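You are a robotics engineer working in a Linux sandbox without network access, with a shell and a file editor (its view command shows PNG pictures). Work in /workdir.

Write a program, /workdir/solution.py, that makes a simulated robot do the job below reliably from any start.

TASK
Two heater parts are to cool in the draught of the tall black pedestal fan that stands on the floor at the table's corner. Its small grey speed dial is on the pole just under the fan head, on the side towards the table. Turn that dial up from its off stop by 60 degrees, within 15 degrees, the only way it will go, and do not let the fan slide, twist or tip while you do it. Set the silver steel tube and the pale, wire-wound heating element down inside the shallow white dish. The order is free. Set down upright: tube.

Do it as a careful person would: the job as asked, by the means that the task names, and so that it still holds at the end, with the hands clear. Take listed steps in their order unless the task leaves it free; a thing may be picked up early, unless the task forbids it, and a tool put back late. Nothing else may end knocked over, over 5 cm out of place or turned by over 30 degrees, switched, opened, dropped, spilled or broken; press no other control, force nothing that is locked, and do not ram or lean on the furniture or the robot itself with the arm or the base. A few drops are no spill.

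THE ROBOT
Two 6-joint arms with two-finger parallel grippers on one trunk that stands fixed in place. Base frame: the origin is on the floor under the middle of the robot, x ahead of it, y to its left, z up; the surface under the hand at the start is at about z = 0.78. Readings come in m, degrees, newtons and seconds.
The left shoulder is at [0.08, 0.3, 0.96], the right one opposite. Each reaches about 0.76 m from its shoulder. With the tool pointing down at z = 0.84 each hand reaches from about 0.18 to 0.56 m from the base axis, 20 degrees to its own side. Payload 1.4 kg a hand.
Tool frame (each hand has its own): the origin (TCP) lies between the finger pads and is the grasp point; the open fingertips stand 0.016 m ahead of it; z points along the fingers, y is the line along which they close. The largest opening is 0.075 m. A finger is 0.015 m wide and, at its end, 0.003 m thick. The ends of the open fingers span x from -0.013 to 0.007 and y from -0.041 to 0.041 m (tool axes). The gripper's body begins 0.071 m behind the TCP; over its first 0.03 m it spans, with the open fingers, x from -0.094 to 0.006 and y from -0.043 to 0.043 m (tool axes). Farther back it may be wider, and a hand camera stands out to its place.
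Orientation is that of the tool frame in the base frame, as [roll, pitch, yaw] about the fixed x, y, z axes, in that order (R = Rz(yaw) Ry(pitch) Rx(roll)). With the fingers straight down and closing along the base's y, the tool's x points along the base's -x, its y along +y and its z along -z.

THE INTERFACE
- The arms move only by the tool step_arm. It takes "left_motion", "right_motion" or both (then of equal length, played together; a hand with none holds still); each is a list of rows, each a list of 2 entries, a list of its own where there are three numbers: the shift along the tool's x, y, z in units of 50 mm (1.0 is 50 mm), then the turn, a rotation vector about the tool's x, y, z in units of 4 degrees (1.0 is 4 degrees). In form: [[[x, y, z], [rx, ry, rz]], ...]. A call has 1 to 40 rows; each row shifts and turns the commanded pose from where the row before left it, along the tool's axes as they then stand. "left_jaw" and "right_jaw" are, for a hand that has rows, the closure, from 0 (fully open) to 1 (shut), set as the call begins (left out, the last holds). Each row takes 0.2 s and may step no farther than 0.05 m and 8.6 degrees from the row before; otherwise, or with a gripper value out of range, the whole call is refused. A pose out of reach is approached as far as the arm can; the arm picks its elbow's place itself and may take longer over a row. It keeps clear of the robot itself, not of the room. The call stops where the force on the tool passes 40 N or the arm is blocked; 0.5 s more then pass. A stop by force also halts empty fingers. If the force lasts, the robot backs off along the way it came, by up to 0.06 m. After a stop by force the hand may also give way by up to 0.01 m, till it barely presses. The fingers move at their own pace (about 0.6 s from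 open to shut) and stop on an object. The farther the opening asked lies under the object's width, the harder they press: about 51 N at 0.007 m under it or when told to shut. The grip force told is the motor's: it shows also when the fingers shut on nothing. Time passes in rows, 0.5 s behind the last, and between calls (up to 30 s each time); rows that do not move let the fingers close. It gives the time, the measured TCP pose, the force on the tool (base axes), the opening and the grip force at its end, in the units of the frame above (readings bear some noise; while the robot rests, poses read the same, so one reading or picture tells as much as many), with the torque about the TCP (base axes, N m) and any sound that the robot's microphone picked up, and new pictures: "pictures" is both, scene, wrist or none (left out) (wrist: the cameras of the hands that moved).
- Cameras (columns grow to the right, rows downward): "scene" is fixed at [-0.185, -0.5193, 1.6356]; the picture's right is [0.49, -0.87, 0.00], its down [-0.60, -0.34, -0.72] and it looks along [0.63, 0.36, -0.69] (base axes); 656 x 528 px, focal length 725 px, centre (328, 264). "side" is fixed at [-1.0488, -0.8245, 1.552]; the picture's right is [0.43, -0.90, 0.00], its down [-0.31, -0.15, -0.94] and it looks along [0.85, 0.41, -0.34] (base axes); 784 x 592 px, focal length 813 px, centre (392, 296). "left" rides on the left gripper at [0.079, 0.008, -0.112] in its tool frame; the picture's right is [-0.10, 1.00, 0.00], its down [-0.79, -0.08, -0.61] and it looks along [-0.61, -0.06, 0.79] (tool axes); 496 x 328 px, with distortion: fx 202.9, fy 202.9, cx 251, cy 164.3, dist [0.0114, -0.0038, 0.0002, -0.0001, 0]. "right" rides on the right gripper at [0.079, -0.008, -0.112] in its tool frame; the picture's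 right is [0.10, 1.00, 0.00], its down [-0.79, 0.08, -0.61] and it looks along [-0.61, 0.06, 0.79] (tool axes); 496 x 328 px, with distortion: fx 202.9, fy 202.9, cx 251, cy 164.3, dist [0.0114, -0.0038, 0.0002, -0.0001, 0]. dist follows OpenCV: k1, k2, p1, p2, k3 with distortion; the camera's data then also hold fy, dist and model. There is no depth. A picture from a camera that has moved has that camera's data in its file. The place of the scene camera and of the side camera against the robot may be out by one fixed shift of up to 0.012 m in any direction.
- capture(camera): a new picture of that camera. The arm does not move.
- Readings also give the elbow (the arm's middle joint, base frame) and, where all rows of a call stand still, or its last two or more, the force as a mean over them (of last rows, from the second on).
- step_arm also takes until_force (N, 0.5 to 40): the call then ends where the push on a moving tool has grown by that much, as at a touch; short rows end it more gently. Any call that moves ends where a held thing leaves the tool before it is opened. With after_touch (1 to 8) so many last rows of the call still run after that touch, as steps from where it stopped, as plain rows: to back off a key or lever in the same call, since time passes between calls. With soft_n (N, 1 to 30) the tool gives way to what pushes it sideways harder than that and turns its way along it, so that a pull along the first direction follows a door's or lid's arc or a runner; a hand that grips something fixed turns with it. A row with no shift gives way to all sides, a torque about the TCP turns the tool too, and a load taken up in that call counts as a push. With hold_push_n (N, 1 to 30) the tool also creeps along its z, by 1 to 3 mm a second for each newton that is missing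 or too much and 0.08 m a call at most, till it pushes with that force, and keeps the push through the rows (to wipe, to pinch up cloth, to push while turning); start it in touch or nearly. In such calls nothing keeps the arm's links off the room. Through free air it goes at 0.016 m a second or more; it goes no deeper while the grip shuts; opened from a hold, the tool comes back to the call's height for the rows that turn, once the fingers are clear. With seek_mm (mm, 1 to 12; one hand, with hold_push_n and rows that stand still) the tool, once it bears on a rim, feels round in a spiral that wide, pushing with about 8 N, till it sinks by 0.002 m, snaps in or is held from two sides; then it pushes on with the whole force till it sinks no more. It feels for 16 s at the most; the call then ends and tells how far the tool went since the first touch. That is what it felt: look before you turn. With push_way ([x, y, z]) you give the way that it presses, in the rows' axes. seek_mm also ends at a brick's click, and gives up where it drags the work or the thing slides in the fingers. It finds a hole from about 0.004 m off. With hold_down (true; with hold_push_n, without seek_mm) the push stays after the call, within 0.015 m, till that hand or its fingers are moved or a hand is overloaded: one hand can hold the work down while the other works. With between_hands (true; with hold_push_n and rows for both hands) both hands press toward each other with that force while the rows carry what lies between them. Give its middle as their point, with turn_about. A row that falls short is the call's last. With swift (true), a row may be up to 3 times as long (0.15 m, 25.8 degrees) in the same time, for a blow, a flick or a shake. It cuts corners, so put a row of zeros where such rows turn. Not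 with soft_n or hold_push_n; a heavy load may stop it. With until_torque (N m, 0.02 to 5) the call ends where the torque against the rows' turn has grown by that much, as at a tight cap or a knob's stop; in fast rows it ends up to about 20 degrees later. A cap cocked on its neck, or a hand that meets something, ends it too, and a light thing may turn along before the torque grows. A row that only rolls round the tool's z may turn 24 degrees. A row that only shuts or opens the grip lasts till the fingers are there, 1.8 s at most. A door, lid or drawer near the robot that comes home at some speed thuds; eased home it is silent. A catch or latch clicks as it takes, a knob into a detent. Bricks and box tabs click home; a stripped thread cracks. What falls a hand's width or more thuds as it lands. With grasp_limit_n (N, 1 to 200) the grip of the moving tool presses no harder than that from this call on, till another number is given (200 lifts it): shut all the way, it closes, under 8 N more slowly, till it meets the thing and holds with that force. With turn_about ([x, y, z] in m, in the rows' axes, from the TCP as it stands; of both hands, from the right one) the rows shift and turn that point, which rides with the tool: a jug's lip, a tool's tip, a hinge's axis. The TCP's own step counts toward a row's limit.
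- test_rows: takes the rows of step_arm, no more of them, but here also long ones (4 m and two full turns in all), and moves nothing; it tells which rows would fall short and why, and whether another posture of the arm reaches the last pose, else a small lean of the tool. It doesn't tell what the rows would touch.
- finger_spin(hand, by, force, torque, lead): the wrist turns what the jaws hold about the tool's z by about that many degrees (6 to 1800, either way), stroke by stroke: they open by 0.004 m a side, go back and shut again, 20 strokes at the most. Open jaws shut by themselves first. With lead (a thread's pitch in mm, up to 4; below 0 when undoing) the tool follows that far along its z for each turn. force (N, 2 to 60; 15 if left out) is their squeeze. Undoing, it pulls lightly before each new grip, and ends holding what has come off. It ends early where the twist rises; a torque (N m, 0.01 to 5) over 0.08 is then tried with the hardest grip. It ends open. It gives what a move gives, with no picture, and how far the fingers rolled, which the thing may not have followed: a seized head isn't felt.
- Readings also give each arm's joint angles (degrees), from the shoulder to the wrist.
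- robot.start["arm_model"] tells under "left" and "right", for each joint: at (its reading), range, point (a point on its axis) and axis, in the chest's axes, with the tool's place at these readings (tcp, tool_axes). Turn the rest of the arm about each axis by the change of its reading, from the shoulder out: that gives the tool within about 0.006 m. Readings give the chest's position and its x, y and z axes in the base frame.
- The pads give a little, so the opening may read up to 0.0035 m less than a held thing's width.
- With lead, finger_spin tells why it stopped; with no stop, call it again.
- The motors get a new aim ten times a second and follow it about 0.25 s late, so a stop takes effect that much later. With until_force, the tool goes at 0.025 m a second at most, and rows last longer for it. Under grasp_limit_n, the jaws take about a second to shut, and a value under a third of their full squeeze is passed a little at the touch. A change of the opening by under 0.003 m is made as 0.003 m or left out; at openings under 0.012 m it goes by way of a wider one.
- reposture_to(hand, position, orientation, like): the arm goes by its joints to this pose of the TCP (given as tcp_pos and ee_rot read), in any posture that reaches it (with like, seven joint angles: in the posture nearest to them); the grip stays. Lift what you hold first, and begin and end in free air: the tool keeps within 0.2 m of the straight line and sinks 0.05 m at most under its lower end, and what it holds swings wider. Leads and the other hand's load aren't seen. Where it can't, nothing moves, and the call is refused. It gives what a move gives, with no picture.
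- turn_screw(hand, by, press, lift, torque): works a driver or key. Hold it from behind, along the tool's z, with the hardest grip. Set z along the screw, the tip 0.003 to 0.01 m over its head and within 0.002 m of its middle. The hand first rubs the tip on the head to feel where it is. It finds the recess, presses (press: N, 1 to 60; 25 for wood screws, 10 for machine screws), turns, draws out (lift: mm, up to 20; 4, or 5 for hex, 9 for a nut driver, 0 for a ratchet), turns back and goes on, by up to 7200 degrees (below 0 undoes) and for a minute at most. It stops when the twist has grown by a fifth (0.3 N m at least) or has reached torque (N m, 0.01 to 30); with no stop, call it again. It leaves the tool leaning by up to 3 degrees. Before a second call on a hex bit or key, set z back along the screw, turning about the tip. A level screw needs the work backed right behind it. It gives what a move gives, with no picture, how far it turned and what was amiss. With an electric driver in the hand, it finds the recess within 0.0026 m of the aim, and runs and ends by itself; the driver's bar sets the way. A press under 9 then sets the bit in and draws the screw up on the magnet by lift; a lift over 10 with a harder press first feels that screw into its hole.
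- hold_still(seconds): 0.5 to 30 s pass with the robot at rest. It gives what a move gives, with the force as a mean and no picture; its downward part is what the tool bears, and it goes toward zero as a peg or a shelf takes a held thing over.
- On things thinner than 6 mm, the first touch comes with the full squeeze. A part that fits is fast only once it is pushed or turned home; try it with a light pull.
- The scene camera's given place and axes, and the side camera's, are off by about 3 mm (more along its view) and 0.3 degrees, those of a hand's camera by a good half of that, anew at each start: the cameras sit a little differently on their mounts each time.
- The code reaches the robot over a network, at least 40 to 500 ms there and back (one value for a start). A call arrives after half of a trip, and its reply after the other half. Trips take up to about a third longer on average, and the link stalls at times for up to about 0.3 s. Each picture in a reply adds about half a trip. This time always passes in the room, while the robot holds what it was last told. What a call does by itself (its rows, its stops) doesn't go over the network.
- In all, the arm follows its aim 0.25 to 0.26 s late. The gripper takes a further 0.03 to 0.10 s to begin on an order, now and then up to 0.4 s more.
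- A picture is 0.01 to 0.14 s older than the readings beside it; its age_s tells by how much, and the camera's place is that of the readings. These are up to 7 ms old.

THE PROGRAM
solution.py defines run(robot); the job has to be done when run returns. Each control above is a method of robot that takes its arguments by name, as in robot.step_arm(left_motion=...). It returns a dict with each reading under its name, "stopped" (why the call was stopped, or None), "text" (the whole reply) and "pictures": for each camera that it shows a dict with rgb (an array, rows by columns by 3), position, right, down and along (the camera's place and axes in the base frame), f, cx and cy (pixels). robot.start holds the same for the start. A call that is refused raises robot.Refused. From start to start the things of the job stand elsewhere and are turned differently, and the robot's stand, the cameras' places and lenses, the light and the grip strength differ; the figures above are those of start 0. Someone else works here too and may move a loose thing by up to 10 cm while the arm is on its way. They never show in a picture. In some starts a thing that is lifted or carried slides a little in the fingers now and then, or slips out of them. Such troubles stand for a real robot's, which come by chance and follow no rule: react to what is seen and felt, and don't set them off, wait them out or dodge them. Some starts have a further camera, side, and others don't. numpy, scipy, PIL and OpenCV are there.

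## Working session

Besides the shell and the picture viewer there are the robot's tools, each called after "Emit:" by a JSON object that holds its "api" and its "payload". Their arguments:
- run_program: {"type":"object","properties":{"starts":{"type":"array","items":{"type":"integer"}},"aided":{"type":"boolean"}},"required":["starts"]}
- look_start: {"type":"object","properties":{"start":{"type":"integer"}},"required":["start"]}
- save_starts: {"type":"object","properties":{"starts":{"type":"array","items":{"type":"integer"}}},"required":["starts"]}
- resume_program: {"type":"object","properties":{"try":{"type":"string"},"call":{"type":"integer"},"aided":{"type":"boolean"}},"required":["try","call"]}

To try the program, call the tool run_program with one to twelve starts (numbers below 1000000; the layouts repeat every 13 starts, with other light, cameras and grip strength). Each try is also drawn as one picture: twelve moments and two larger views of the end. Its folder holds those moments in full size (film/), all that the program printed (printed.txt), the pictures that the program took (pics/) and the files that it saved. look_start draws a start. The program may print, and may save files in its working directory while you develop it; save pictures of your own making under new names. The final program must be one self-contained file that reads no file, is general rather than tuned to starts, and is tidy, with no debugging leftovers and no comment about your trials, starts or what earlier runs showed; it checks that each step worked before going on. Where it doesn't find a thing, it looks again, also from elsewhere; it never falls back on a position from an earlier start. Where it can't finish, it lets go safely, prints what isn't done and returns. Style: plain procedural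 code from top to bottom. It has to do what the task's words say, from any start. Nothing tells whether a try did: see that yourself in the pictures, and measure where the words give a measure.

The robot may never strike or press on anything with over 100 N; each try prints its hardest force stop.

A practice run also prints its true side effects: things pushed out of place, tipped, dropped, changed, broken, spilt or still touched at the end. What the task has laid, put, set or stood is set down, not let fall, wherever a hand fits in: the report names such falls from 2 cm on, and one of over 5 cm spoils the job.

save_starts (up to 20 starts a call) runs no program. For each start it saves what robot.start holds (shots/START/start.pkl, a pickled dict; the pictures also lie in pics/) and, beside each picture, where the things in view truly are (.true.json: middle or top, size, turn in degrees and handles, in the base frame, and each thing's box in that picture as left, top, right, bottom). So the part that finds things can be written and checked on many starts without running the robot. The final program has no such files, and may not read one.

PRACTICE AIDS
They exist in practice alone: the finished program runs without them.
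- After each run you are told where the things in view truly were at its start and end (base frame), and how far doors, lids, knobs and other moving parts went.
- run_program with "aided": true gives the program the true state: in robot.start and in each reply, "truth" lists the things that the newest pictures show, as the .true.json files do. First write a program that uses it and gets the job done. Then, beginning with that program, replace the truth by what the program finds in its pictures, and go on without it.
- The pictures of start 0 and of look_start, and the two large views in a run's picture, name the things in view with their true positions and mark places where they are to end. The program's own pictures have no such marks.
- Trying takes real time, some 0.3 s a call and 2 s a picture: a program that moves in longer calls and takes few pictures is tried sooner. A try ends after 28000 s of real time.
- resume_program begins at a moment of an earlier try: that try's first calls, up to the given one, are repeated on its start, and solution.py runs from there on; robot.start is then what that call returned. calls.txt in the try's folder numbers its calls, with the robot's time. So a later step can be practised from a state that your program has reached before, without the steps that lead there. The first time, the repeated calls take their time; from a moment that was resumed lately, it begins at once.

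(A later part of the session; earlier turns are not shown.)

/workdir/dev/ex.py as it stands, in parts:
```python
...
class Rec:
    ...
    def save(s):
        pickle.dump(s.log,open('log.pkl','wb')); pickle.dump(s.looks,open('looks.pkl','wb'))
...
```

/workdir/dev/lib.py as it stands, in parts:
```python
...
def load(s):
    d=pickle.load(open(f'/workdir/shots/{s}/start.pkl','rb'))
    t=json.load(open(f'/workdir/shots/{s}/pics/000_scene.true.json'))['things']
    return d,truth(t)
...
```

```bash
cd /workdir; ls runs/039_start83/pics/*.png | xargs -n1 basename | sed 's/.png//' | tr '\n' ' '; echo; awk '{printf "%s:%s(%.1f) ",$1,$2,$2-p; p=$2}' runs/039_start83/calls.txt; echo; echo; ls runs/039_start88/pics/*.png | xargs -n1 basename | sed 's/.png//' | tr '\n' ' '; echo; awk '{printf "%s:%s(%.1f) ",$1,$2,$2-p; p=$2}' runs/039_start88/calls.txt
```

```text
000_left 000_right 000_scene 000_side 003_left 008_right 008_scene 013_right 018_right 026_right 026_scene 029_right 029_scene 040_right 040_scene 046_right 046_scene 050_right 053_right 058_right 058_scene 060_right 060_scene 064_right 064_scene 069_right 069_scene 072_right 077_right 084_right 084_scene 086_right 086_scene 097_right 097_scene 102_right 102_scene 105_left 108_left 110_left 112_left 150_left 155_right 155_scene 
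1:17.2(17.2) 2:18.2(1.0) 3:50.2(32.0) 4:56.5(6.3) 5:57.6(1.1) 6:89.5(31.9) 7:95.2(5.7) 8:96.2(1.0) 9:99.2(3.0) 10:100.6(1.4) 11:102.0(1.4) 12:103.1(1.1) 13:106.0(2.9) 14:107.5(1.5) 15:108.9(1.4) 16:112.5(3.6) 17:115.3(2.8) 18:116.3(1.0) 19:123.6(7.3) 20:124.6(1.0) 21:128.5(3.9) 22:130.1(1.6) 23:131.7(1.6) 24:133.3(1.6) 25:134.9(1.6) 26:136.5(1.6) 27:138.2(1.7) 28:139.2(1.0) 29:140.2(1.0) 30:143.6(3.4) 31:146.4(2.8) 32:148.0(1.6) 33:155.0(7.0) 34:156.0(1.0) 35:165.7(9.7) 36:172.4(6.7) 37:173.4(1.0) 38:176.2(2.8) 39:177.2(1.0) 40:181.2(4.0) 41:184.8(3.6) 42:187.6(2.8) 43:188.7(1.1) 44:194.8(6.1) 45:195.8(1.0) 46:198.9(3.1) 47:200.6(1.7) 48:201.6(1.0) 49:202.6(1.0) 50:208.2(5.6) 51:211.0(2.8) 52:216.1(5.1) 53:217.1(1.0) 54:222.0(4.9) 55:228.4(6.4) 56:229.4(1.0) 57:232.3(2.9) 58:233.8(1.5) 59:235.2(1.4) 60:236.2(1.0) 61:239.3(3.1) 62:240.8(1.5) 63:242.2(1.4) 64:245.8(3.6) 65:248.6(2.8) 66:249.7(1.1) 67:256.1(6.4) 68:257.2(1.1) 69:260.6(3.4) 70:262.3(1.7) 71:263.9(1.6) 72:265.6(1.7) 73:267.1(1.5) 74:268.8(1.7) 75:270.4(1.6) 76:272.0(1.6) 77:273.0(1.0) 78:274.0(1.0) 79:277.3(3.3) 80:280.1(2.8) 81:281.8(1.7) 82:287.6(5.8) 83:288.6(1.0) 84:293.4(4.8) 85:299.2(5.8) 86:300.2(1.0) 87:308.2(8.0) 88:309.2(1.0) 89:312.1(2.9) 90:313.1(1.0) 91:315.7(2.6) 92:316.7(1.0) 93:318.6(1.9) 94:320.0(1.4) 95:322.6(2.6) 96:323.8(1.2) 97:325.0(1.2) 98:326.2(1.2) 99:327.4(1.2) 100:328.7(1.3) 101:329.9(1.2) 102:331.1(1.2) 103:332.7(1.6) 104:335.8(3.1) 105:337.2(1.4) 106:338.6(1.4) 107:340.0(1.4) 108:342.6(2.6) 109:343.9(1.3) 110:345.1(1.2) 111:346.4(1.3) 112:347.6(1.2) 113:348.8(1.2) 114:350.0(1.2) 115:351.0(1.0) 116:352.6(1.6) 117:355.7(3.1) 118:358.1(2.4) 119:359.3(1.2) 120:360.5(1.2) 121:361.7(1.2) 122:363.0(1.3) 123:364.2(1.2) 124:365.8(1.6) 125:368.6(2.8) 126:375.1(6.5) 127:376.1(1.0) 128:379.5(3.4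) 129:385.1(5.6) 130:387.5(2.4) 131:388.5(1.0) 132:393.5(5.0) 

000_left 000_right 000_scene 000_side 003_left 006_right 006_scene 010_right 013_right 018_right 018_scene 021_right 021_scene 031_right 031_scene 037_right 037_scene 041_right 043_right 051_right 051_scene 054_right 054_scene 056_right 060_right 062_right 064_right 068_right 070_right 075_right 075_scene 077_right 077_scene 085_right 085_scene 091_right 091_scene 096_right 098_right 100_right 103_right 143_right 147_right 147_scene 
1:17.1(17.1) 2:17.9(0.8) 3:52.1(34.2) 4:53.0(0.9) 5:63.1(10.1) 6:66.6(3.5) 7:67.5(0.9) 8:70.2(2.7) 9:71.0(0.8) 10:73.8(2.8) 11:77.0(3.2) 12:79.5(2.5) 13:80.3(0.8) 14:87.8(7.5) 15:88.6(0.8) 16:91.9(3.3) 17:93.3(1.4) 18:94.7(1.4) 19:96.1(1.4) 20:97.6(1.5) 21:99.0(1.4) 22:99.8(0.8) 23:100.6(0.8) 24:103.6(3.0) 25:106.2(2.6) 26:112.0(5.8) 27:112.8(0.8) 28:117.6(4.8) 29:121.9(4.3) 30:122.7(0.8) 31:125.3(2.6) 32:126.2(0.9) 33:128.8(2.6) 34:131.9(3.1) 35:135.3(3.4) 36:136.7(1.4) 37:142.2(5.5) 38:143.0(0.8) 39:154.1(11.1) 40:155.0(0.9) 41:158.1(3.1) 42:158.9(0.8) 43:160.4(1.5) 44:164.0(3.6) 45:164.8(0.8) 46:167.4(2.6) 47:168.2(0.8) 48:170.1(1.9) 49:170.9(0.8) 50:192.9(22.0) 51:194.8(1.9) 52:195.6(0.8) 53:198.2(2.6) 54:199.1(0.9) 55:201.7(2.6) 56:204.8(3.1) 57:207.4(2.6) 58:208.2(0.8) 59:213.1(4.9) 60:213.9(0.8) 61:217.0(3.1) 62:218.5(1.5) 63:219.9(1.4) 64:221.3(1.4) 65:222.8(1.5) 66:224.2(1.4) 67:225.0(0.8) 68:225.8(0.8) 69:228.7(2.9) 70:231.4(2.7) 71:233.0(1.6) 72:239.4(6.4) 73:240.2(0.8) 74:242.6(2.4) 75:248.7(6.1) 76:254.4(5.7) 77:255.2(0.8) 78:262.8(7.6) 79:263.6(0.8) 80:266.1(2.5) 81:266.9(0.8) 82:269.3(2.4) 83:270.2(0.9) 84:271.7(1.5) 85:273.0(1.3) 86:274.2(1.2) 87:276.2(2.0) 88:277.3(1.1) 89:278.3(1.0) 90:279.3(1.0) 91:280.4(1.1) 92:281.4(1.0) 93:282.4(1.0) 94:283.2(0.8) 95:284.6(1.4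) 96:287.2(2.6) 97:288.4(1.2) 98:290.4(2.0) 99:291.6(1.2) 100:292.6(1.0) 101:293.7(1.1) 102:294.7(1.0) 103:295.7(1.0) 104:296.8(1.1) 105:297.9(1.1) 106:300.2(2.3) 107:303.0(2.8) 108:304.2(1.2) 109:305.5(1.3) 110:306.7(1.2) 111:308.7(2.0) 112:309.8(1.1) 113:310.8(1.0) 114:311.9(1.1) 115:312.9(1.0) 116:313.9(1.0) 117:315.3(1.4) 118:318.1(2.8) 119:324.5(6.4) 120:325.3(0.8) 121:334.4(9.1) 122:338.5(4.1) 123:339.3(0.8) 124:344.8(5.5) 
```

View /workdir/runs/039_start83/film.png

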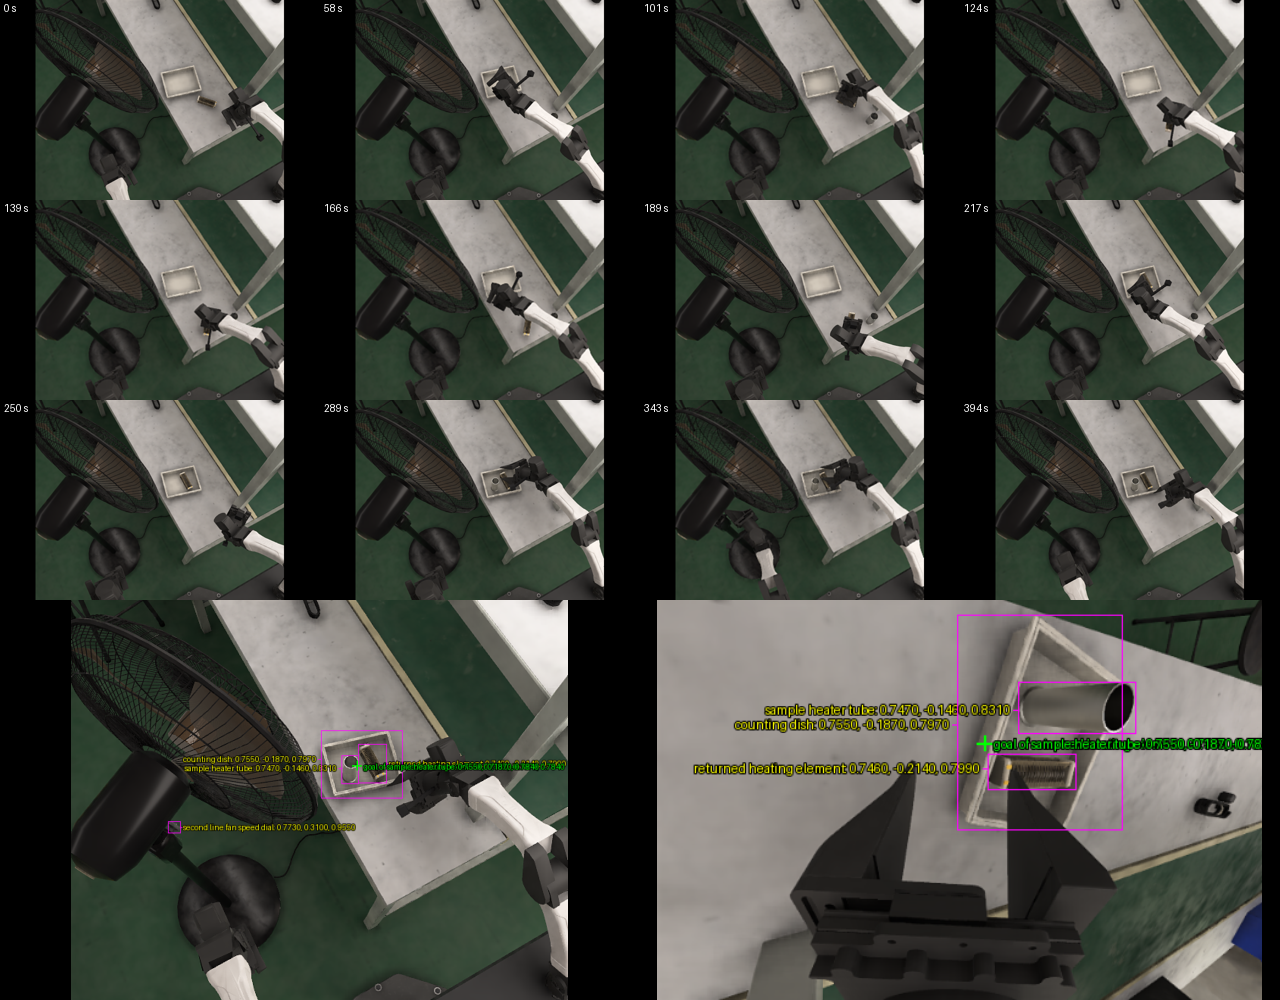

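```bash
cd /workdir; ls; cmp solution.py final_039.py && echo same; wc -l src/*.py; cat src/p6*.py
```

```text
dev
final_022.py
final_028.py
final_035.py
final_039.py
mont.py
pics
runs
shots
solution.py
src
src_011
src_012
src_016
src_017
src_020
src_022
src_024
src_026
src_028
src_035
src_039
start0
summ.py
v
zoom.py
same
  313 src/p1.py
  502 src/p2.py
  210 src/p3.py
  256 src/p3b.py
  138 src/p4.py
  128 src/p5.py
  191 src/p6.py
    8 src/p9.py
 1746 total
# ---------------------------------------------------------------- taking a part and setting it down


def holding(job, hand):
    """Whether the part is still between the fingers. One that has slipped out must be searched for."""
    name = job["held"]
    if name is not None and opening_of(job, hand) < PART_WIDTH[name] - 0.008:
        debug("dropped", job=job, hand=hand)
        below = np.r_[tool_pose(job, hand)[:2, 3], 0, TABLE_Z, 0, 0]
        job["held"], job["belief"] = None, assume(job["belief"], SLOT[name], below, FRESH[name])
        job["fallen"].add(name)
        forget(job, name)
    return job["held"] is not None


def squared(name, grip):
    """The grip as it is once the jaws have centred the part and lined it up with themselves."""
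    closing = unit(grip[:3, 1] * ([1, 1, 0] if name == "tube" else Y))
    return frame(rotmat(np.cross(grip[:3, 1], closing)) @ grip[:3, :3], grip[:3, 3] - closing * (closing @ grip[:3, 3]))


def take(job, hand, name, aim, choice):
    """Grip a part and lift it. Returns whether it hangs in the fingers. A toppled tube shows too poorly from close by
    to be searched for afresh."""
    grip, opening = open_grip(job, name, aim, place(job, name), choice)
    planned, wanted = place(job, name) @ grip, [] if toppled(name, place(job, name)) else [name]
    set_jaws(job, hand, opening)
    if not travel(job, hand, backed(planned, 0.07)):
        return False
    for back in (0.035, 0):
        seen = name in look(job, hand, wanted) or not wanted
        goal = place(job, name) @ grip
        debug("take", back, seen, job=job, hand=hand, goal=goal)
        if not seen or not near(goal, planned, 0.02, 10) or settle(job, hand, backed(goal, back), 0.003) > 0.007:
            break
    else:
        set_jaws(job, hand, 0, 7, grasp_limit_n=GRIP_FORCE)
        debug("shut", job=job, hand=hand, goal=goal)
        if -0.006 < opening_of(job, hand) - PART_WIDTH[name] < (0.03 if aim == "nearer" else 0.0047):
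            job["held"], job["grip"] = name, squared(name, inverse(place(job, name)) @ tool_pose(job, hand))
            job["set down"].discard(name)
            glide(job, hand, shift(HOVER * Z) @ goal, 0.05)
            debug("lifted", job=job, hand=hand, goal=goal)
            return holding(job, hand)
        set_jaws(job, hand, opening)
    glide(job, hand, backed(planned, 0.07), 0.05)
    forget(job, name)
    return False


def ferry(job, hand, goal):
    """Carry the held part on a level way well within the bench, so that it cannot fall far; failing that, on any way."""
    now, steps = tool_pose(job, hand), np.linspace(0, 1, 25)
    level = link_frames(hand, np.linspace(*solve_joints(hand, np.array([now, goal])), len(steps)))[3] @ inverse(job["grip"])
    level[:, :3, 3] = np.linspace(level[0, :3, 3], level[-1, :3, 3], len(steps))
    bends = np.stack(combos(*[np.linspace(-0.15, 0.15, 11)] * 2, [0.012, 0.035, 0.06]), -1)
    ways = shift(np.sin(np.pi * steps)[:, None] * bends[:, None]) @ level
    free = leeway(job, hand, ways @ job["grip"], opening_of(job, hand))[0]
    x, y, _ = np.moveaxis(carry(inverse(place(job, "bench")), ways[..., :3, 3]), -1, 0)
    crowding, near_edge = np.maximum(1 - free / 0.035, 0), np.maximum(0.1 - np.minimum(x, -y), 0)
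    costs = (crowding ** 2 + 5 * near_edge).mean(1) + np.abs(bends) @ [0.3, 0.3, 5]
    costs[free.min(1) < min(0.015, free[0, 0] - 0.002, free[0, -1] - 0.002)] = np.inf
    debug("ferry", bends[np.argmin(costs)], costs.min().round(2), free[np.argmin(costs)].min().round(3))
    if costs.min() < np.inf and free[0, -1] > 0:
        follow(job, hand, ways[np.argmin(costs)] @ job["grip"])
    else:
        travel(job, hand, goal, 0.008, 0.1)


def lower_to_touch(job, hand, goal):
    """Lower the held part in short steps until it bears on something, which is early if it has slid in the fingers;
    then ease off. Returns whether it does."""
    height, lag = (tool_pose(job, hand) - goal)[2, 3], 0
    for _ in range(16):
        aim = min(height - 0.009, 0.045)
        stopped = glide(job, hand, shift(aim * Z) @ goal, 0.03)
        height = (tool_pose(job, hand) - goal)[2, 3]
        debug("down", round(aim * 1000), job=job, hand=hand, goal=goal)
        lag = lag + height - aim if height - aim > 0.004 else 0
        if stopped or not holding(job, hand) or height < -0.02:
            break
        if lag > 0.005 + min(max(height - 0.004, 0), 0.006):
            send(job, hand, shift((lag - 0.003) * Z) @ job["command"][hand][None])
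            return True
    return False


def let_go(job, hand, spot):
    name, values = job["held"], np.r_[values_of(tool_pose(job, hand) @ inverse(job["grip"]))[:3], values_of(spot)[3:]]
    job["held"], job["belief"] = None, assume(job["belief"], SLOT[name], values, FRESH[name])
    job["set down"].add(name)
    if spot[2, 2] > 0.99:
        job["fallen"].discard(name)
    set_jaws(job, hand, opening_of(job, hand) + LEAVE_ROOM - 0.002, 4)
    debug("open", job=job, hand=hand)
    glide(job, hand, backed(tool_pose(job, hand), 0.06), 0.04)
    if name == "element" and name in job["fallen"]:
        forget(job, name)


def put(job, hand, steps, choices):
    """Carry the held part to its spot, watching the dish, and set it down; failing that, where it was taken."""
    origin, touching = place(job, steps[0][0]), False
    for attempt in range(14):
        dish = place(job, "dish")
        look(job, hand, ["dish"], "both")
        if job["held"] is None:
            return
        moved = "dish" not in job["known"] or not near(dish, place(job, "dish"), 0.012, 6)
        if touching and (attempt > 9 or not moved):
            break
        if touching:
            glide(job, hand, shift(HOVER * Z) @ tool_pose(job, hand), 0.05)
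        if moved and attempt < 9:
            look_down_at(job, hand, place(job, "dish")[:3, 3], THINGS)
            find_things(job, hand)
        if not holding(job, hand):
            return
        spot = origin
        if "dish" in job["known"] and attempt < 9:
            if attempt == 0 or strains(job, hand, steps, choices[None]).max() > 0.95:
                _, tightest, choices = choose(job, hand, steps, choices, 15)
                if tightest > 1.1:
                    _, tightest, choices = choose(job, hand, steps)
                debug("spot", tightest, choices.round(2).tolist())
            if strains(job, hand, steps, choices[None]).max() < 1.2:
                spot = spot_of(job, *steps[0], choices[0])
        goal = spot @ job["grip"]
        debug("put", attempt, job=job, hand=hand, goal=goal)
        touching = near(shift(HOVER * Z) @ goal, tool_pose(job, hand), 0.025, 15) and lower_to_touch(job, hand, goal)
        if not touching and holding(job, hand):
            low = (goal - tool_pose(job, hand))[2, 3] + HOVER
            if low > 0.02:
                glide(job, hand, shift(low * Z) @ tool_pose(job, hand), 0.05)
            ferry(job, hand, shift(HOVER * Z) @ goal)
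    else:
        lower_to_touch(job, hand, shift((origin @ job["grip"] - tool_pose(job, hand))[2, 3] * Z) @ tool_pose(job, hand))
    if holding(job, hand):
        let_go(job, hand, spot)


def in_dish(job, name):
    if name not in job["known"] or "dish" not in job["known"]:
        return False
    pose = inverse(place(job, "dish")) @ place(job, name)
    return wall_gap(pose, name) > -0.004 and pose[2, 2] > 0.98 and pose[2, 3] < DISH_FLOOR + 0.005


def move_parts(job, hand):
    """Set both parts down in the dish, and see them there."""
    doubts = 0
    for attempt in range(14):
        find_things(job, hand)
        if "dish" not in job["known"]:
            return
        look_down_at(job, hand, place(job, "dish")[:3, 3], THINGS)
        if "tube" in job["known"] and toppled("tube", place(job, "tube")) and not missing(job):
            examine_tube(job, hand)
        rolled = "element" in job["fallen"] & set(job["known"]) and not missing(job) and examine_element(job, hand)
        if missing(job):
            continue
        parts = [name for name in PARTS if name in job["known"] and not (in_dish(job, name) and name in job["set down"])]
        if not parts or doubts > 1:
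            return
        plan = (rolled and attempt < 9 and plan_roll(job, hand)) or plan_steps(job, hand, parts)
        if plan is None:
            doubts += 1
            for name in parts:
                forget(job, name)
        elif take(job, hand, *plan[0][0], plan[1][0]):
            put(job, hand, *plan)


# ---------------------------------------------------------------- the job


def do_job(job):
    """Returns a list of what is not done. The dial comes last, so that no hand works long beside the running fan."""
    if not find_room(job):
        return ["the bench and the fan were not found, so nothing was touched"]
    hand = nearest_hand(carry(place(job, "bench"), np.array([[0.3, -0.18, 0]]))[0])
    move_parts(job, hand)
    amiss = turn_dial(job)
    move_parts(job, hand)
    withdraw(job, hand)
    return [amiss] * bool(amiss) + [f"the {name} is not set down in the dish" for name in PARTS if not in_dish(job, name)]


def run(robot):
    amiss = do_job(start_job(robot))
    print("Not done: " + "; ".join(amiss) if amiss else "Done: both parts are in the dish and the dial is turned up.")
```

```bash
cd /workdir; cat runs/039_start83/calls.txt | sed -n 25,60p | cut -c1-400; cat runs/039_start83/printed.txt; ls runs/039_start83/pics | head -80
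```

```text
25 134.9 s step_arm
26 136.5 s step_arm
27 138.2 s step_arm
28 139.2 s step_arm
29 140.2 s step_arm
30 143.6 s step_arm
31 146.4 s step_arm
32 148.0 s step_arm
33 155.0 s step_arm
34 156.0 s step_arm
35 165.7 s step_arm
36 172.4 s step_arm
37 173.4 s step_arm
38 176.2 s step_arm
39 177.2 s step_arm
40 181.2 s step_arm
41 184.8 s step_arm
42 187.6 s step_arm
43 188.7 s step_arm
44 194.8 s step_arm
45 195.8 s step_arm
46 198.9 s step_arm
47 200.6 s step_arm
48 201.6 s step_arm
49 202.6 s step_arm
50 208.2 s step_arm
51 211.0 s step_arm
52 216.1 s step_arm
53 217.1 s step_arm
54 222.0 s step_arm
55 228.4 s step_arm
56 229.4 s step_arm
57 232.3 s step_arm
58 233.8 s step_arm
59 235.2 s step_arm
60 236.2 s step_arm
Done: both parts are in the dish and the dial is turned up.
000_left.json
000_left.png
000_right.json
000_right.png
000_scene.json
000_scene.png
000_side.json
000_side.png
003_left.json
003_left.png
008_right.json
008_right.png
008_scene.json
008_scene.png
013_right.json
013_right.png
018_right.json
018_right.png
026_right.json
026_right.png
026_scene.json
026_scene.png
029_right.json
029_right.png
029_scene.json
029_scene.png
040_right.json
040_right.png
040_scene.json
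040_scene.png
046_right.json
046_right.png
046_scene.json
046_scene.png
050_right.json
050_right.png
053_right.json
053_right.png
058_right.json
058_right.png
058_scene.json
058_scene.png
060_right.json
060_right.png
060_scene.json
060_scene.png
064_right.json
064_right.png
064_scene.json
064_scene.png
069_right.json
069_right.png
069_scene.json
069_scene.png
072_right.json
072_right.png
077_right.json
077_right.png
084_right.json
084_right.png
084_scene.json
084_scene.png
086_right.json
086_right.png
086_scene.json
086_scene.png
097_right.json
097_right.png
097_scene.json
097_scene.png
102_right.json
102_right.png
102_scene.json
102_scene.png
105_left.json
105_left.png
108_left.json
108_left.png
110_left.json
110_left.png
```

```bash
cd /workdir; cat src/p3.py; cat src/p9.py; cat dev/solution_wrap.py; cat dev/build.py; cat mont.py
```

```text
# ---------------------------------------------------------------- moving
# The job is one dictionary: the robot, its last reply, the belief, the objects found so far, the part that is held
# with the tool's pose in that part's frame, and for each hand the commanded pose, the way its joints last moved, and
# its joints at the last look.


def start_job(robot):
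    reply = robot.start
    return {"robot": robot, "reply": reply, "belief": first_belief(reply), "known": [], "expected": THINGS,
            "held": None, "grip": None, "set down": set(), "fallen": set(), "clicked": False,
            "rng": np.random.default_rng(0), "command": {hand: read_pose(reply, hand) for hand in HANDS},
            "lean": {hand: np.zeros(6) for hand in HANDS},
            "looked": {hand: solve_joints(hand, read_pose(reply, hand)) for hand in HANDS}}


def place(job, name):
    return place_of(job["belief"][0], name)


def missing(job):
    return [name for name in job["expected"] if name not in job["known"]]


def forget(job, name):
    job["known"] = [other for other in job["known"] if other != name]


def joints_read(job, hand):
    return solve_joints(hand, read_pose(job["reply"], hand))


def tool_pose(job, hand):
    return true_pose(job["belief"][0], hand, read_pose(job["reply"], hand))


def opening_of(job, hand):
    return job["reply"][hand + "_width"]


def load_of(job, slide=0.0):
    """Balls in the tool frame that cover the held part, also if it should slide down so far in the fingers."""
    if job["held"] is None:
        return None
    balls = np.vstack([thing_balls(job["held"]) - [0, 0, drop, 0] for drop in {0, slide}])
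    return np.c_[carry(inverse(job["grip"]), balls[:, :3]), balls[:, 3]]


def own_body(job, hand):
    other = HANDS[hand == "right"]
    return [DECK, MAST] + arm_obstacles(other, joints_read(job, other), 0.03)


def surroundings(job, hand, room):
    """All that an arm must keep clear of. While a thing is missing, it may stand anywhere on the bench."""
    obstacles = obstacles_of(job["belief"][0], [name for name in job["known"] if name != job["held"]], room)
    if "bench" in job["known"] and missing(job):
        obstacles.append(block(place(job, "bench"), [0, -BENCH_WIDTH, 0], [2.5, 0, TUBE_HEIGHT + DISH_FLOOR], room))
    return obstacles + own_body(job, hand)


def reach_margin(job, hand, poses):
    """The joints at these poses, and by how many degrees they keep within reach; one less for each missing mm."""
    q = solve_joints(hand, poses)
    margin = np.minimum(joint_margin(q), joint_margin(reading_joints(job["belief"][0], hand, poses)))
    return q, margin - 1000 * apart(link_frames(hand, q)[3], poses)[0]


def leeway(job, hand, poses, opening):
    """How far the arm keeps from its surroundings at these poses (-1 where it cannot reach), and its joints there."""
    q, margin = reach_margin(job, hand, poses)
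    free = np.full(margin.shape, -1.0)
    if np.any(margin > 4):
        free[margin > 4] = clearance(hand, q[margin > 4], opening, surroundings(job, hand, 0), load_of(job))
    return free, q


def send(job, hand, poses, opening=None, until_click=False, **options):
    """Command these poses, one a row unless a step is too long for that; to stop at a click, only two rows a call.
    Returns why the arm stopped, or None."""
    poses = np.concatenate([job["command"][hand][None], poses])
    metres, degrees = apart(poses[:-1], poses[1:])
    parts = np.maximum(metres / 0.048, degrees / 8.3).astype(int) + 1
    poses = np.concatenate([between(a, b, np.arange(1, n + 1) / n) for a, b, n in zip(poses, poses[1:], parts)])
    if opening is not None:
        options[hand + "_jaw"] = float(np.clip(1 - opening / FULL_OPENING, 0, 1))
    for batch in np.array_split(poses, np.ceil(len(poses) / (2 if until_click else 40))):
        steps = inverse(np.concatenate([job["command"][hand][None], batch[:-1]])) @ batch
        rows = np.stack([steps[:, :3, 3] / 0.05, np.degrees(rotvec(steps[:, :3, :3])) / 4], 1).tolist()
        try:
            job["reply"] = reply = job["robot"].step_arm(**{hand + "_motion": rows}, **options)
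        except job["robot"].Refused:
            return "refused"
        job["clicked"] |= "click" in str(reply.get("heard"))
        lost = reply["stopped"] or "out of reach" in reply["text"] or apart(batch[-1], read_pose(reply, hand))[0] > 0.05
        job["command"][hand] = read_pose(reply, hand) if lost else batch[-1]
        if lost:
            debug("lost", job=job, hand=hand)
            return reply["stopped"] or "fell short"
        if until_click and job["clicked"]:
            return "click"
    return None


def dead_band(hand, q):
    """How far each joint trails its command, in degrees: friction grows with the lever that a joint bears."""
    upper, fore, wrist, tool = (f[:2, 3] for f in link_frames(hand, q))
    levers = np.linalg.norm(tool - np.array([upper, fore, wrist]), axis=1)
    return np.r_[0.2, [0, 0.25, 0.3] + levers * [1.35, 0.6, 1.6], 0.3, 0.25]


def follow(job, hand, poses, speed=0.1, **options):
    """Lead the tool through these true poses, with a soft start and stop and with friction made up for."""
    q = np.vstack([joints_read(job, hand), reading_joints(job["belief"][0], hand, poses)])
    path = link_frames(hand, q)[3]
    metres, degrees = apart(path[:-1], path[1:])
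    way = np.r_[0, np.cumsum(np.maximum(metres, degrees * max(0.003, speed / 30)) + 1e-9)]
    count = int(np.ceil(way[-1] / (speed * 0.2))) + 2
    ramp = np.minimum(np.minimum(np.arange(count), np.arange(count)[::-1]) + 0.7, 2)
    q = np.stack([np.interp(np.r_[0, np.cumsum(ramp)] / ramp.sum() * way[-1], way, c) for c in q.T], -1)
    lean, aims = job["lean"][hand], []
    sag = solve_joints(hand, job["command"][hand]) - q[0] - lean * dead_band(hand, q[0])
    for before, after in zip(q, q[1:]):
        lean = np.clip(lean + (after - before) / 0.15, -1, 1)
        aims.append(after + sag + lean * dead_band(hand, after))
    job["lean"][hand] = lean
    return send(job, hand, link_frames(hand, np.clip(aims, JOINT_LOW + 3, JOINT_HIGH))[3], **options)


def glide(job, hand, goal, speed=0.08, **options):
    return follow(job, hand, between(tool_pose(job, hand), goal, np.linspace(0.1, 1, 10)), speed, **options)


def settle(job, hand, goal, within=0.002, tries=3):
    """Lead the soft arm on until it has come to the goal; ease off if it is held up. Returns the distance that is left."""
    for _ in range(tries):
        metres, degrees = apart(tool_pose(job, hand), goal)
        if (metres < within and degrees < 1.5) or glide(job, hand, goal, 0.04):
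            break
        short = (goal - tool_pose(job, hand))[:3, 3]
        if np.linalg.norm(short) > 0.009 + 0.15 * metres:
            send(job, hand, shift(-short) @ job["command"][hand][None])
            break
    return apart(tool_pose(job, hand), goal)[0]


def set_jaws(job, hand, opening, rows=3, **options):
    return send(job, hand, np.array([job["command"][hand]] * rows), opening, **options)


def travel(job, hand, goal, room=0.015, speed=0.18, **options):
    """Go to a pose round the obstacles. Returns whether the arm got there."""
    start, end = solve_joints(hand, np.array([tool_pose(job, hand), goal]))
    path = plan_joint_path(hand, start, end, opening_of(job, hand), surroundings(job, hand, room), load_of(job, 0.025))
    return path is not None and not follow(job, hand, path, speed, **options)


def rise(job, hand):
    """Take the hand up and back in a straight line, just far enough to have room."""
    now = tool_pose(job, hand)
    back, up = combos(np.arange(0, 0.101, 0.02), np.arange(0, 0.161, 0.02))
    offsets = up[:, None] * Z + back[:, None] * unit((arm_base(hand) - now[:3, 3]) * [1, 1, 0])
    free = leeway(job, hand, shift(np.linspace(0, offsets, 7)) @ now, opening_of(job, hand))[0]
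    worth = np.minimum(free[-1], 0.035) + 5 * np.minimum(free.min(0) - min(free[0, 0], 0.01), 0) - 0.05 * up - 0.08 * back
    if np.argmax(worth) > 0:
        glide(job, hand, shift(offsets[np.argmax(worth)]) @ now)


def withdraw(job, hand):
    home = shift(0.05 * Z) @ read_pose(job["robot"].start, hand)
    rise(job, hand)
    if leeway(job, hand, home[None], opening_of(job, hand))[0][0] > 0.04:
        travel(job, hand, home)


# ---------------------------------------------------------------- looking


def photograph(job, hand, pictures="wrist"):
    """New pictures, with the arm at rest. The slack of its joints has changed by as much as they have moved."""
    send(job, hand, job["command"][hand][None], pictures=pictures)
    q = joints_read(job, hand)
    keep = min(0.9, np.exp(-np.linalg.norm(q - job["looked"][hand]) / 40))
    job["belief"] = loosen(job["belief"], SLOT[hand][6:12], keep, SLACK * np.sqrt(1 - keep ** 2))
    job["looked"][hand] = q
    return [make_view(job["reply"], name) for name in job["reply"]["pictures"]]


def camera_mount(job, hand):
    """The hand's camera in its tool frame."""
    start = job["robot"].start
    return inverse(read_pose(start, hand)) @ camera_frame(start["pictures"][hand])


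def aim_camera(job, hand, target, eyes, above):
    """Tool poses, at random rolls, that put the camera at these places with the target in view, at least so many
    degrees above the middle of the picture, where the fingers end."""
    ahead, rng = unit(target - eyes), job["rng"]
    right = unit(np.cross(rng.normal(size=eyes.shape), ahead))
    rot = np.stack([right, np.cross(ahead, right), ahead], -1)
    rot = rot @ turn(X, -rng.uniform(above, 24 + above / 3, len(eyes))) @ turn(Y, rng.uniform(-25, 25, len(eyes)))
    return frame(rot, eyes) @ inverse(camera_mount(job, hand))


def go_to_view(job, hand, target, eyes, merits, room, posture=None, above=0):
    """Bring the camera to the best of these places that has room and needs no strange posture."""
    poses = aim_camera(job, hand, target, eyes, above)
    free, q = leeway(job, hand, poses, opening_of(job, hand))
    strange = np.linalg.norm((q - (joints_read(job, hand) if posture is None else posture)) * [1, 1, 1, 1, 1, 0.5], axis=1)
    worth = merits - strange / 120 + 60 * np.minimum(free - room, 0) + np.minimum(joint_margin(q) - 20, 0) / 30
    return any(travel(job, hand, poses[i], room / 2) for i in np.argsort(-worth)[:4] if free[i] > room / 2)
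def debug(*a, job=None, hand=None, goal=None):
    if job is not None:
        r = job["reply"]
        a += ("t", r["t"], r["stopped"], "F", r[hand + "_contact_force"], "w", r[hand + "_width"], r[hand + "_finger_force"], r.get("heard", ""))
        if goal is not None:
            now = tool_pose(job, hand)
            a += ("off", ((now[:3, 3] - goal[:3, 3]) * 1000).round(1), round(float(apart(goal, now)[1]), 1))
    print(*a, file=open("debug.txt", "a"))
import sys; sys.path.insert(0,'/workdir/dev')
from ex import *
def run(robot):
    robot=Rec(robot); instrument(); job=start_job(robot)
    try: print(do_job(job))
    except Exception: traceback.print_exc(file=sys.stdout)
    finally: robot.save()
import glob
s='\n\n'.join(open(f).read().strip('\n')+'\n' for f in sorted(glob.glob('/workdir/src/p*.py')))
open('/workdir/dev/main.py','w').write(s)
import pickle, numpy as np, sys, cv2
cam=sys.argv[1]; out=sys.argv[2]; ss=[int(a) for a in sys.argv[3:]]
ims=[]
for s in ss:
    d=pickle.load(open(f'shots/{s}/start.pkl','rb'))
    if cam not in d['pictures']: continue
    im=d['pictures'][cam]['rgb'][:,:,::-1].copy()
    cv2.putText(im,str(s),(5,25),0,0.9,(0,255,255),2)
    ims.append(im)
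H=max(i.shape[0] for i in ims); W=max(i.shape[1] for i in ims)
n=3
M=np.zeros((H*((len(ims)+n-1)//n),W*n,3),np.uint8)
for k,i in enumerate(ims):
    M[k//n*H:k//n*H+i.shape[0],k%n*W:k%n*W+i.shape[1]]=i
cv2.imwrite(out,M)
```

```bash
cd /workdir; python - <<'E'
from PIL import Image
import json
d='runs/039_start83/pics/'
names=['053_right','058_right','060_right','064_right','069_right','072_right']
W,H=496,328
im=Image.new('RGB',(W*3,H*2))
for i,n in enumerate(names):
    im.paste(Image.open(d+n+'.png'),((i%3)*W,(i//3)*H))
    print(n,json.load(open(d+n+'.json')).get('position'))
im.save('v/s83_hand.png')
E
```

```text
053_right [0.3441, -0.0865, 0.8417]
058_right [0.3535, -0.1, 0.8777]
060_right [0.5903, -0.2193, 0.8696]
064_right [0.5925, -0.2181, 0.8576]
069_right [0.6424, -0.2281, 1.0068]
072_right [0.3411, -0.1747, 0.8861]
```

View /workdir/v/s83_hand.png

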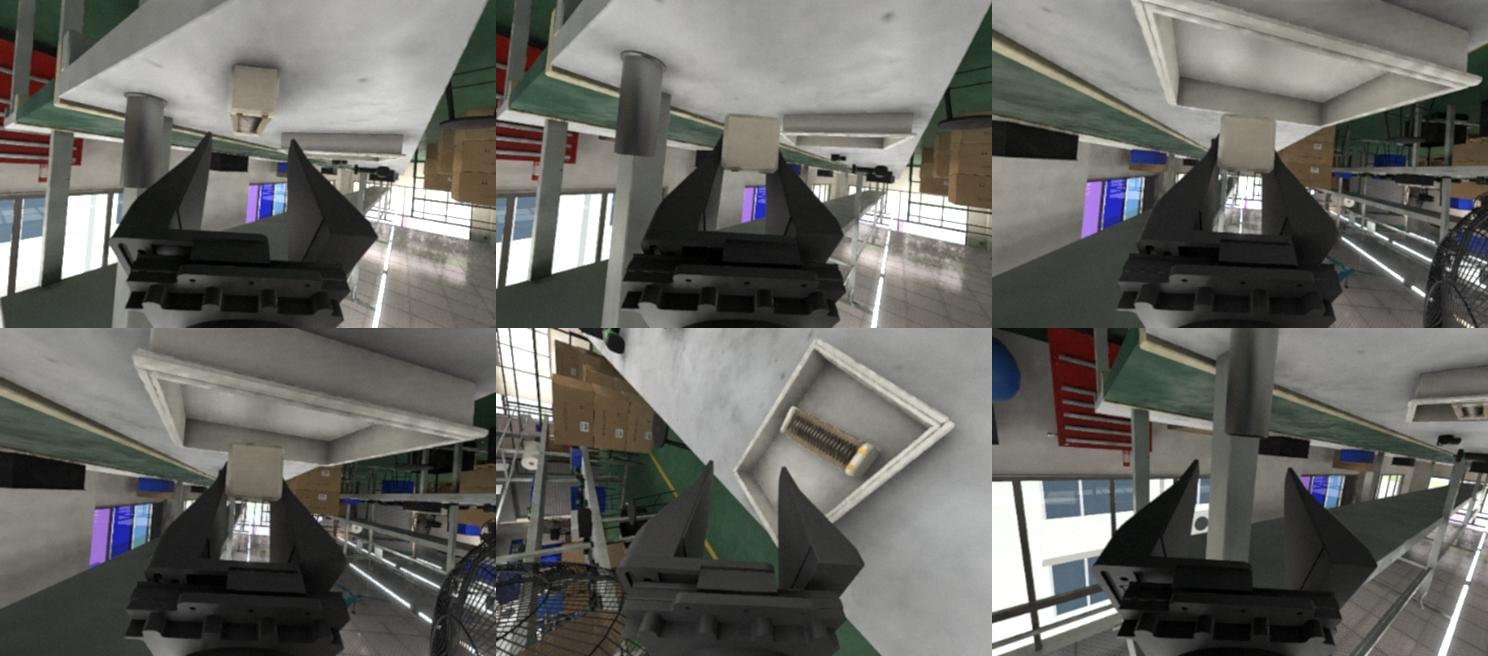

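```bash
cd /workdir; cat > solution.py <<'E'
def run(robot):
    print(robot.start["text"])
E
grep -h "^down" runs/0{17,21,27,29}_start*/debug.txt | wc -l; grep -h "^down\|^put" runs/029_start*/debug.txt | head -120
```

```text
491
put 0 t 85.8 None F [0.9, -0.2, -2.3] w 0.0305 21.2  off [-168.7  163.2   65.5] 63.6
put 1 t 95.2 None F [-2.9, 5.0, -1.0] w 0.0305 22.6  off [-1.7 -0.  73.5] 1.0
down 45 t 98.5 None F [0.5, -0.4, 1.0] w 0.0305 21.9  off [-1. -1. 44.] 0.5
down 35 t 99.8 None F [-3.9, 5.0, -0.8] w 0.0305 21.8  off [ 0.3  1.8 30.3] 0.7
down 21 t 101.2 None F [0.5, -0.5, 0.9] w 0.0305 21.6  off [ 0.6 -0.3 24.7] 0.2
down 16 t 102.6 None F [0.4, -1.7, 1.0] w 0.0305 21.8  off [-0.1  0.4 14.4] 0.3
down 5 t 104.0 None F [2.8, -5.7, 0.6] w 0.0305 21.5  off [-0.3  0.2  6.6] 0.2
down -2 t 105.5 None F [-5.5, 7.3, 2.1] w 0.0305 22.2  off [ 0.8 -0.3  0.9] 0.2
down -8 t 106.9 None F [-0.9, 3.9, 4.3] w 0.0305 21.6  off [ 0.6 -2.3  0. ] 0.7
put 0 t 143.9 None F [1.0, 0.6, -3.0] w 0.0377 21.5  off [-155.4  280.1   66.1] 85.1
put 1 t 150.9 None F [-3.0, 6.8, -1.5] w 0.0377 22.0  off [-2.5  1.8 64.1] 1.7
down 45 t 154.0 None F [5.8, -9.7, 0.8] w 0.0377 21.0  off [ 0.6  1.6 44.2] 0.4
down 35 t 155.4 None F [-0.5, 4.1, -0.1] w 0.0377 21.0  off [-1.3  0.8 34.6] 0.4
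down 26 t 156.8 None F [1.1, -4.1, 0.7] w 0.0377 20.9  off [ 0.9  0.5 23. ] 0.3
down 14 t 158.2 None F [0.5, -0.6, -0.2] w 0.0377 20.6  off [-0.7 -0.1 14. ] 0.1
down 5 t 159.5 None F [0.5, -1.9, 2.5] w 0.0377 21.3  off [ 0.9 -0.8  9.1] 0.4
down 0 t 160.9 None F [1.1, -2.0, 1.8] w 0.0377 20.9  off [ 1.  -1.   0.2] 0.3
down -9 t 162.4 None F [4.3, -7.9, 5.4] w 0.0377 21.7  off [ 1.6 -4.3  0.3] 1.2
put 0 t 77.8 None F [0.3, -0.2, -2.8] w 0.0301 22.5  off [-243.8  180.2   67.2] 8.9
put 1 t 84.9 None F [-8.5, 2.6, -0.9] w 0.0301 22.7  off [-1.4  1.  71.6] 0.5
down 45 t 88.1 None F [-9.1, 2.8, 0.1] w 0.0301 22.8  off [ 0.6  0.2 45.7] 0.3
down 37 t 89.5 None F [-0.5, 0.6, 0.9] w 0.0301 22.4  off [-0.8 -0.5 33.7] 0.2
down 25 t 90.9 None F [-2.8, 0.6, 0.4] w 0.0301 21.9  off [ 1.3 -0.2 26.7] 0.1
down 18 t 92.2 None F [6.8, -3.0, 1.2] w 0.0301 22.5  off [ 1.5 -0.2 20.9] 0.6
down 12 t 93.6 None F [4.7, -1.9, 5.8] w 0.0301 22.1  off [ 1.2 -0.8 19.5] 0.9
down 11 t 95.0 None F [-2.5, -0.1, 5.2] w 0.0301 22.8  off [ 2.8  0.1 19.7] 1.1
put 0 t 131.8 None F [0.6, 0.3, -2.5] w 0.0378 21.8  off [-177.3  -47.7   67.5] 30.3
put 1 t 137.2 None F [-6.2, -0.1, -1.8] w 0.0378 20.9  off [ 1.1 -2.8 72.3] 0.6
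down 45 t 140.5 None F [-0.3, -0.7, 1.1] w 0.0378 20.9  off [-1.   0.5 43.3] 0.4
down 34 t 141.9 None F [0.0, 0.3, 0.6] w 0.0378 21.5  off [-0.5  0.  34.9] 0.2
down 26 t 143.2 None F [-0.8, 0.4, 0.9] w 0.0378 21.5  off [ 0.5  0.1 26.2] 0.2
down 17 t 144.6 None F [1.0, -0.2, 1.5] w 0.0378 21.4  off [ 0.5 -0.1 16.3] 0.4
down 7 t 146.1 None F [5.2, 0.7, -0.2] w 0.0378 21.5  off [-1.5 -1.4  6.5] 0.2
down -3 t 147.5 None F [-0.9, -0.4, 1.1] w 0.0378 20.9  off [ 0.3  1.  -0.3] 0.1
down -9 t 148.9 None F [0.4, 0.9, 5.0] w 0.0378 21.3  off [ 1.7 -0.9 -0.8] 0.5
```

Emit:
{"api": "resume_program", "payload": {"try": "039_start83", "call": 45}}

```text
start 83: the program ran to its end; ended at 196 s after 0 calls; force stops 0; side effects: element back is still touched; picture: runs/040_start83/film.png
truly, at the start (base frame, m): second line fan speed dial middle [0.773, 0.31, 0.955], turned to 0.0 degrees (shut 0.0, open 180.0); returned heating element middle [0.595, -0.252, 0.795], turned 42.0 degrees; counting dish top [0.755, -0.187, 0.784], turned -105.0 degrees; sample heater tube middle [0.451, -0.307, 0.827], turned -74.0 degrees; counting dish middle [0.755, -0.187, 0.797], turned -105.0 degrees
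truly, at the end (base frame, m): second line fan speed dial middle [0.773, 0.31, 0.955], turned to 0.0 degrees (shut 0.0, open 180.0); returned heating element middle [0.741, -0.216, 0.849], turned -5.0 degrees; counting dish top [0.755, -0.187, 0.784], turned -105.0 degrees; sample heater tube middle [0.451, -0.307, 0.827], turned -74.0 degrees; counting dish middle [0.755, -0.187, 0.797], turned -105.0 degrees; second line fan head middle [0.841, 0.193, 1.17], turned to 0.1 degrees (shut -12.0, open 16.0)
truly, parts that move: second line fan speed dial turns from 0 (shut) to 180 (open) degrees: 0 at the start, 0 to 0 on the way, 0 at the end; second line fan head turns from -12 (shut) to 16 (open) degrees: 0.1 at the start, 0.1 to 0.1 on the way, 0.1 at the end; second line fan rotor turns from 0 (shut) to 360 (open) degrees: -0 at the start, -0 to -0 on the way, -0 at the end
t: 195.8
left_tcp_pos: [0.4279, 0.333, 1.1307]
left_ee_rot: [162.8, 44.5, 163.9]
left_contact_force: [0.5, -0.1, -0.2]
left_mean force: [0.2, 0.03, 0.27]
left_ft_torque: [-0.01, 0.02, 0.01]
left_width: 0.0749
left_finger_force: 0.0
left_joint angles: [-1.6, -5.9, 0.0, 85.6, 53.4, 94.5, -12.6]
left_elbow: [0.0529, 0.3001, 1.223]
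right_tcp_pos: [0.7267, -0.2168, 0.8521]
right_ee_rot: [-176.3, 47.8, -179.2]
right_contact_force: [9.8, 1.0, -0.8]
right_mean force: [10.13, 2.28, -0.73]
right_ft_torque: [-0.02, 0.14, -0.06]
right_width: 0.0304
right_finger_force: 21.8
right_joint angles: [9.2, 75.0, 0.0, 24.6, 33.3, 99.9, 5.7]
right_elbow: [0.331, -0.2561, 1.0279]
right joints allow a turn about the tool's z of: [110.0, -120.0]
chest position: [-0.0, 0.0001, 0.9599]
chest axes: [[1.0, 0.0, 0.0], [0.0, 1.0, 0.0], [0.0, 0.0, 1.0]]
```

Emit:
{"api": "resume_program", "payload": {"try": "039_start83", "call": 46}}

```text
start 83: the program ran to its end; ended at 199 s after 0 calls; force stops 0; side effects: element back is still touched; picture: runs/041_start83/film.png
truly, at the start (base frame, m): second line fan speed dial middle [0.773, 0.31, 0.955], turned to 0.0 degrees (shut 0.0, open 180.0); returned heating element middle [0.595, -0.252, 0.795], turned 42.0 degrees; counting dish top [0.755, -0.187, 0.784], turned -105.0 degrees; sample heater tube middle [0.451, -0.307, 0.827], turned -74.0 degrees; counting dish middle [0.755, -0.187, 0.797], turned -105.0 degrees
truly, at the end (base frame, m): second line fan speed dial middle [0.773, 0.31, 0.955], turned to 0.0 degrees (shut 0.0, open 180.0); returned heating element middle [0.733, -0.217, 0.836], turned -4.0 degrees; counting dish top [0.755, -0.187, 0.784], turned -105.0 degrees; sample heater tube middle [0.451, -0.307, 0.827], turned -74.0 degrees; counting dish middle [0.755, -0.187, 0.797], turned -105.0 degrees; second line fan head middle [0.841, 0.193, 1.17], turned to 0.1 degrees (shut -12.0, open 16.0)
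truly, parts that move: second line fan speed dial turns from 0 (shut) to 180 (open) degrees: 0 at the start, 0 to 0 on the way, 0 at the end; second line fan head turns from -12 (shut) to 16 (open) degrees: 0.1 at the start, 0.1 to 0.1 on the way, 0.1 at the end
t: 198.9
left_tcp_pos: [0.4279, 0.333, 1.1307]
left_ee_rot: [162.8, 44.5, 163.9]
left_contact_force: [0.5, -0.1, -0.2]
left_ft_torque: [-0.03, 0.01, 0.04]
left_width: 0.0749
left_finger_force: 0.1
left_joint angles: [-1.6, -5.9, 0.0, 85.6, 53.4, 94.5, -12.6]
left_elbow: [0.0531, 0.3, 1.2231]
right_tcp_pos: [0.7168, -0.2163, 0.839]
right_ee_rot: [-176.6, 48.5, -179.1]
right_contact_force: [-6.3, -1.8, -2.9]
right_ft_torque: [-0.03, -0.03, 0.01]
right_width: 0.0304
right_finger_force: 21.9
right_joint angles: [9.3, 67.5, 0.0, 43.0, 21.7, 99.7, 5.6]
right_elbow: [0.3201, -0.257, 1.061]
right joints allow a turn about the tool's z of: [110.0, -120.0]
chest position: [-0.0, 0.0001, 0.9599]
chest axes: [[1.0, 0.0, 0.0], [0.0, 1.0, 0.0], [0.0, 0.0, 1.0]]
```

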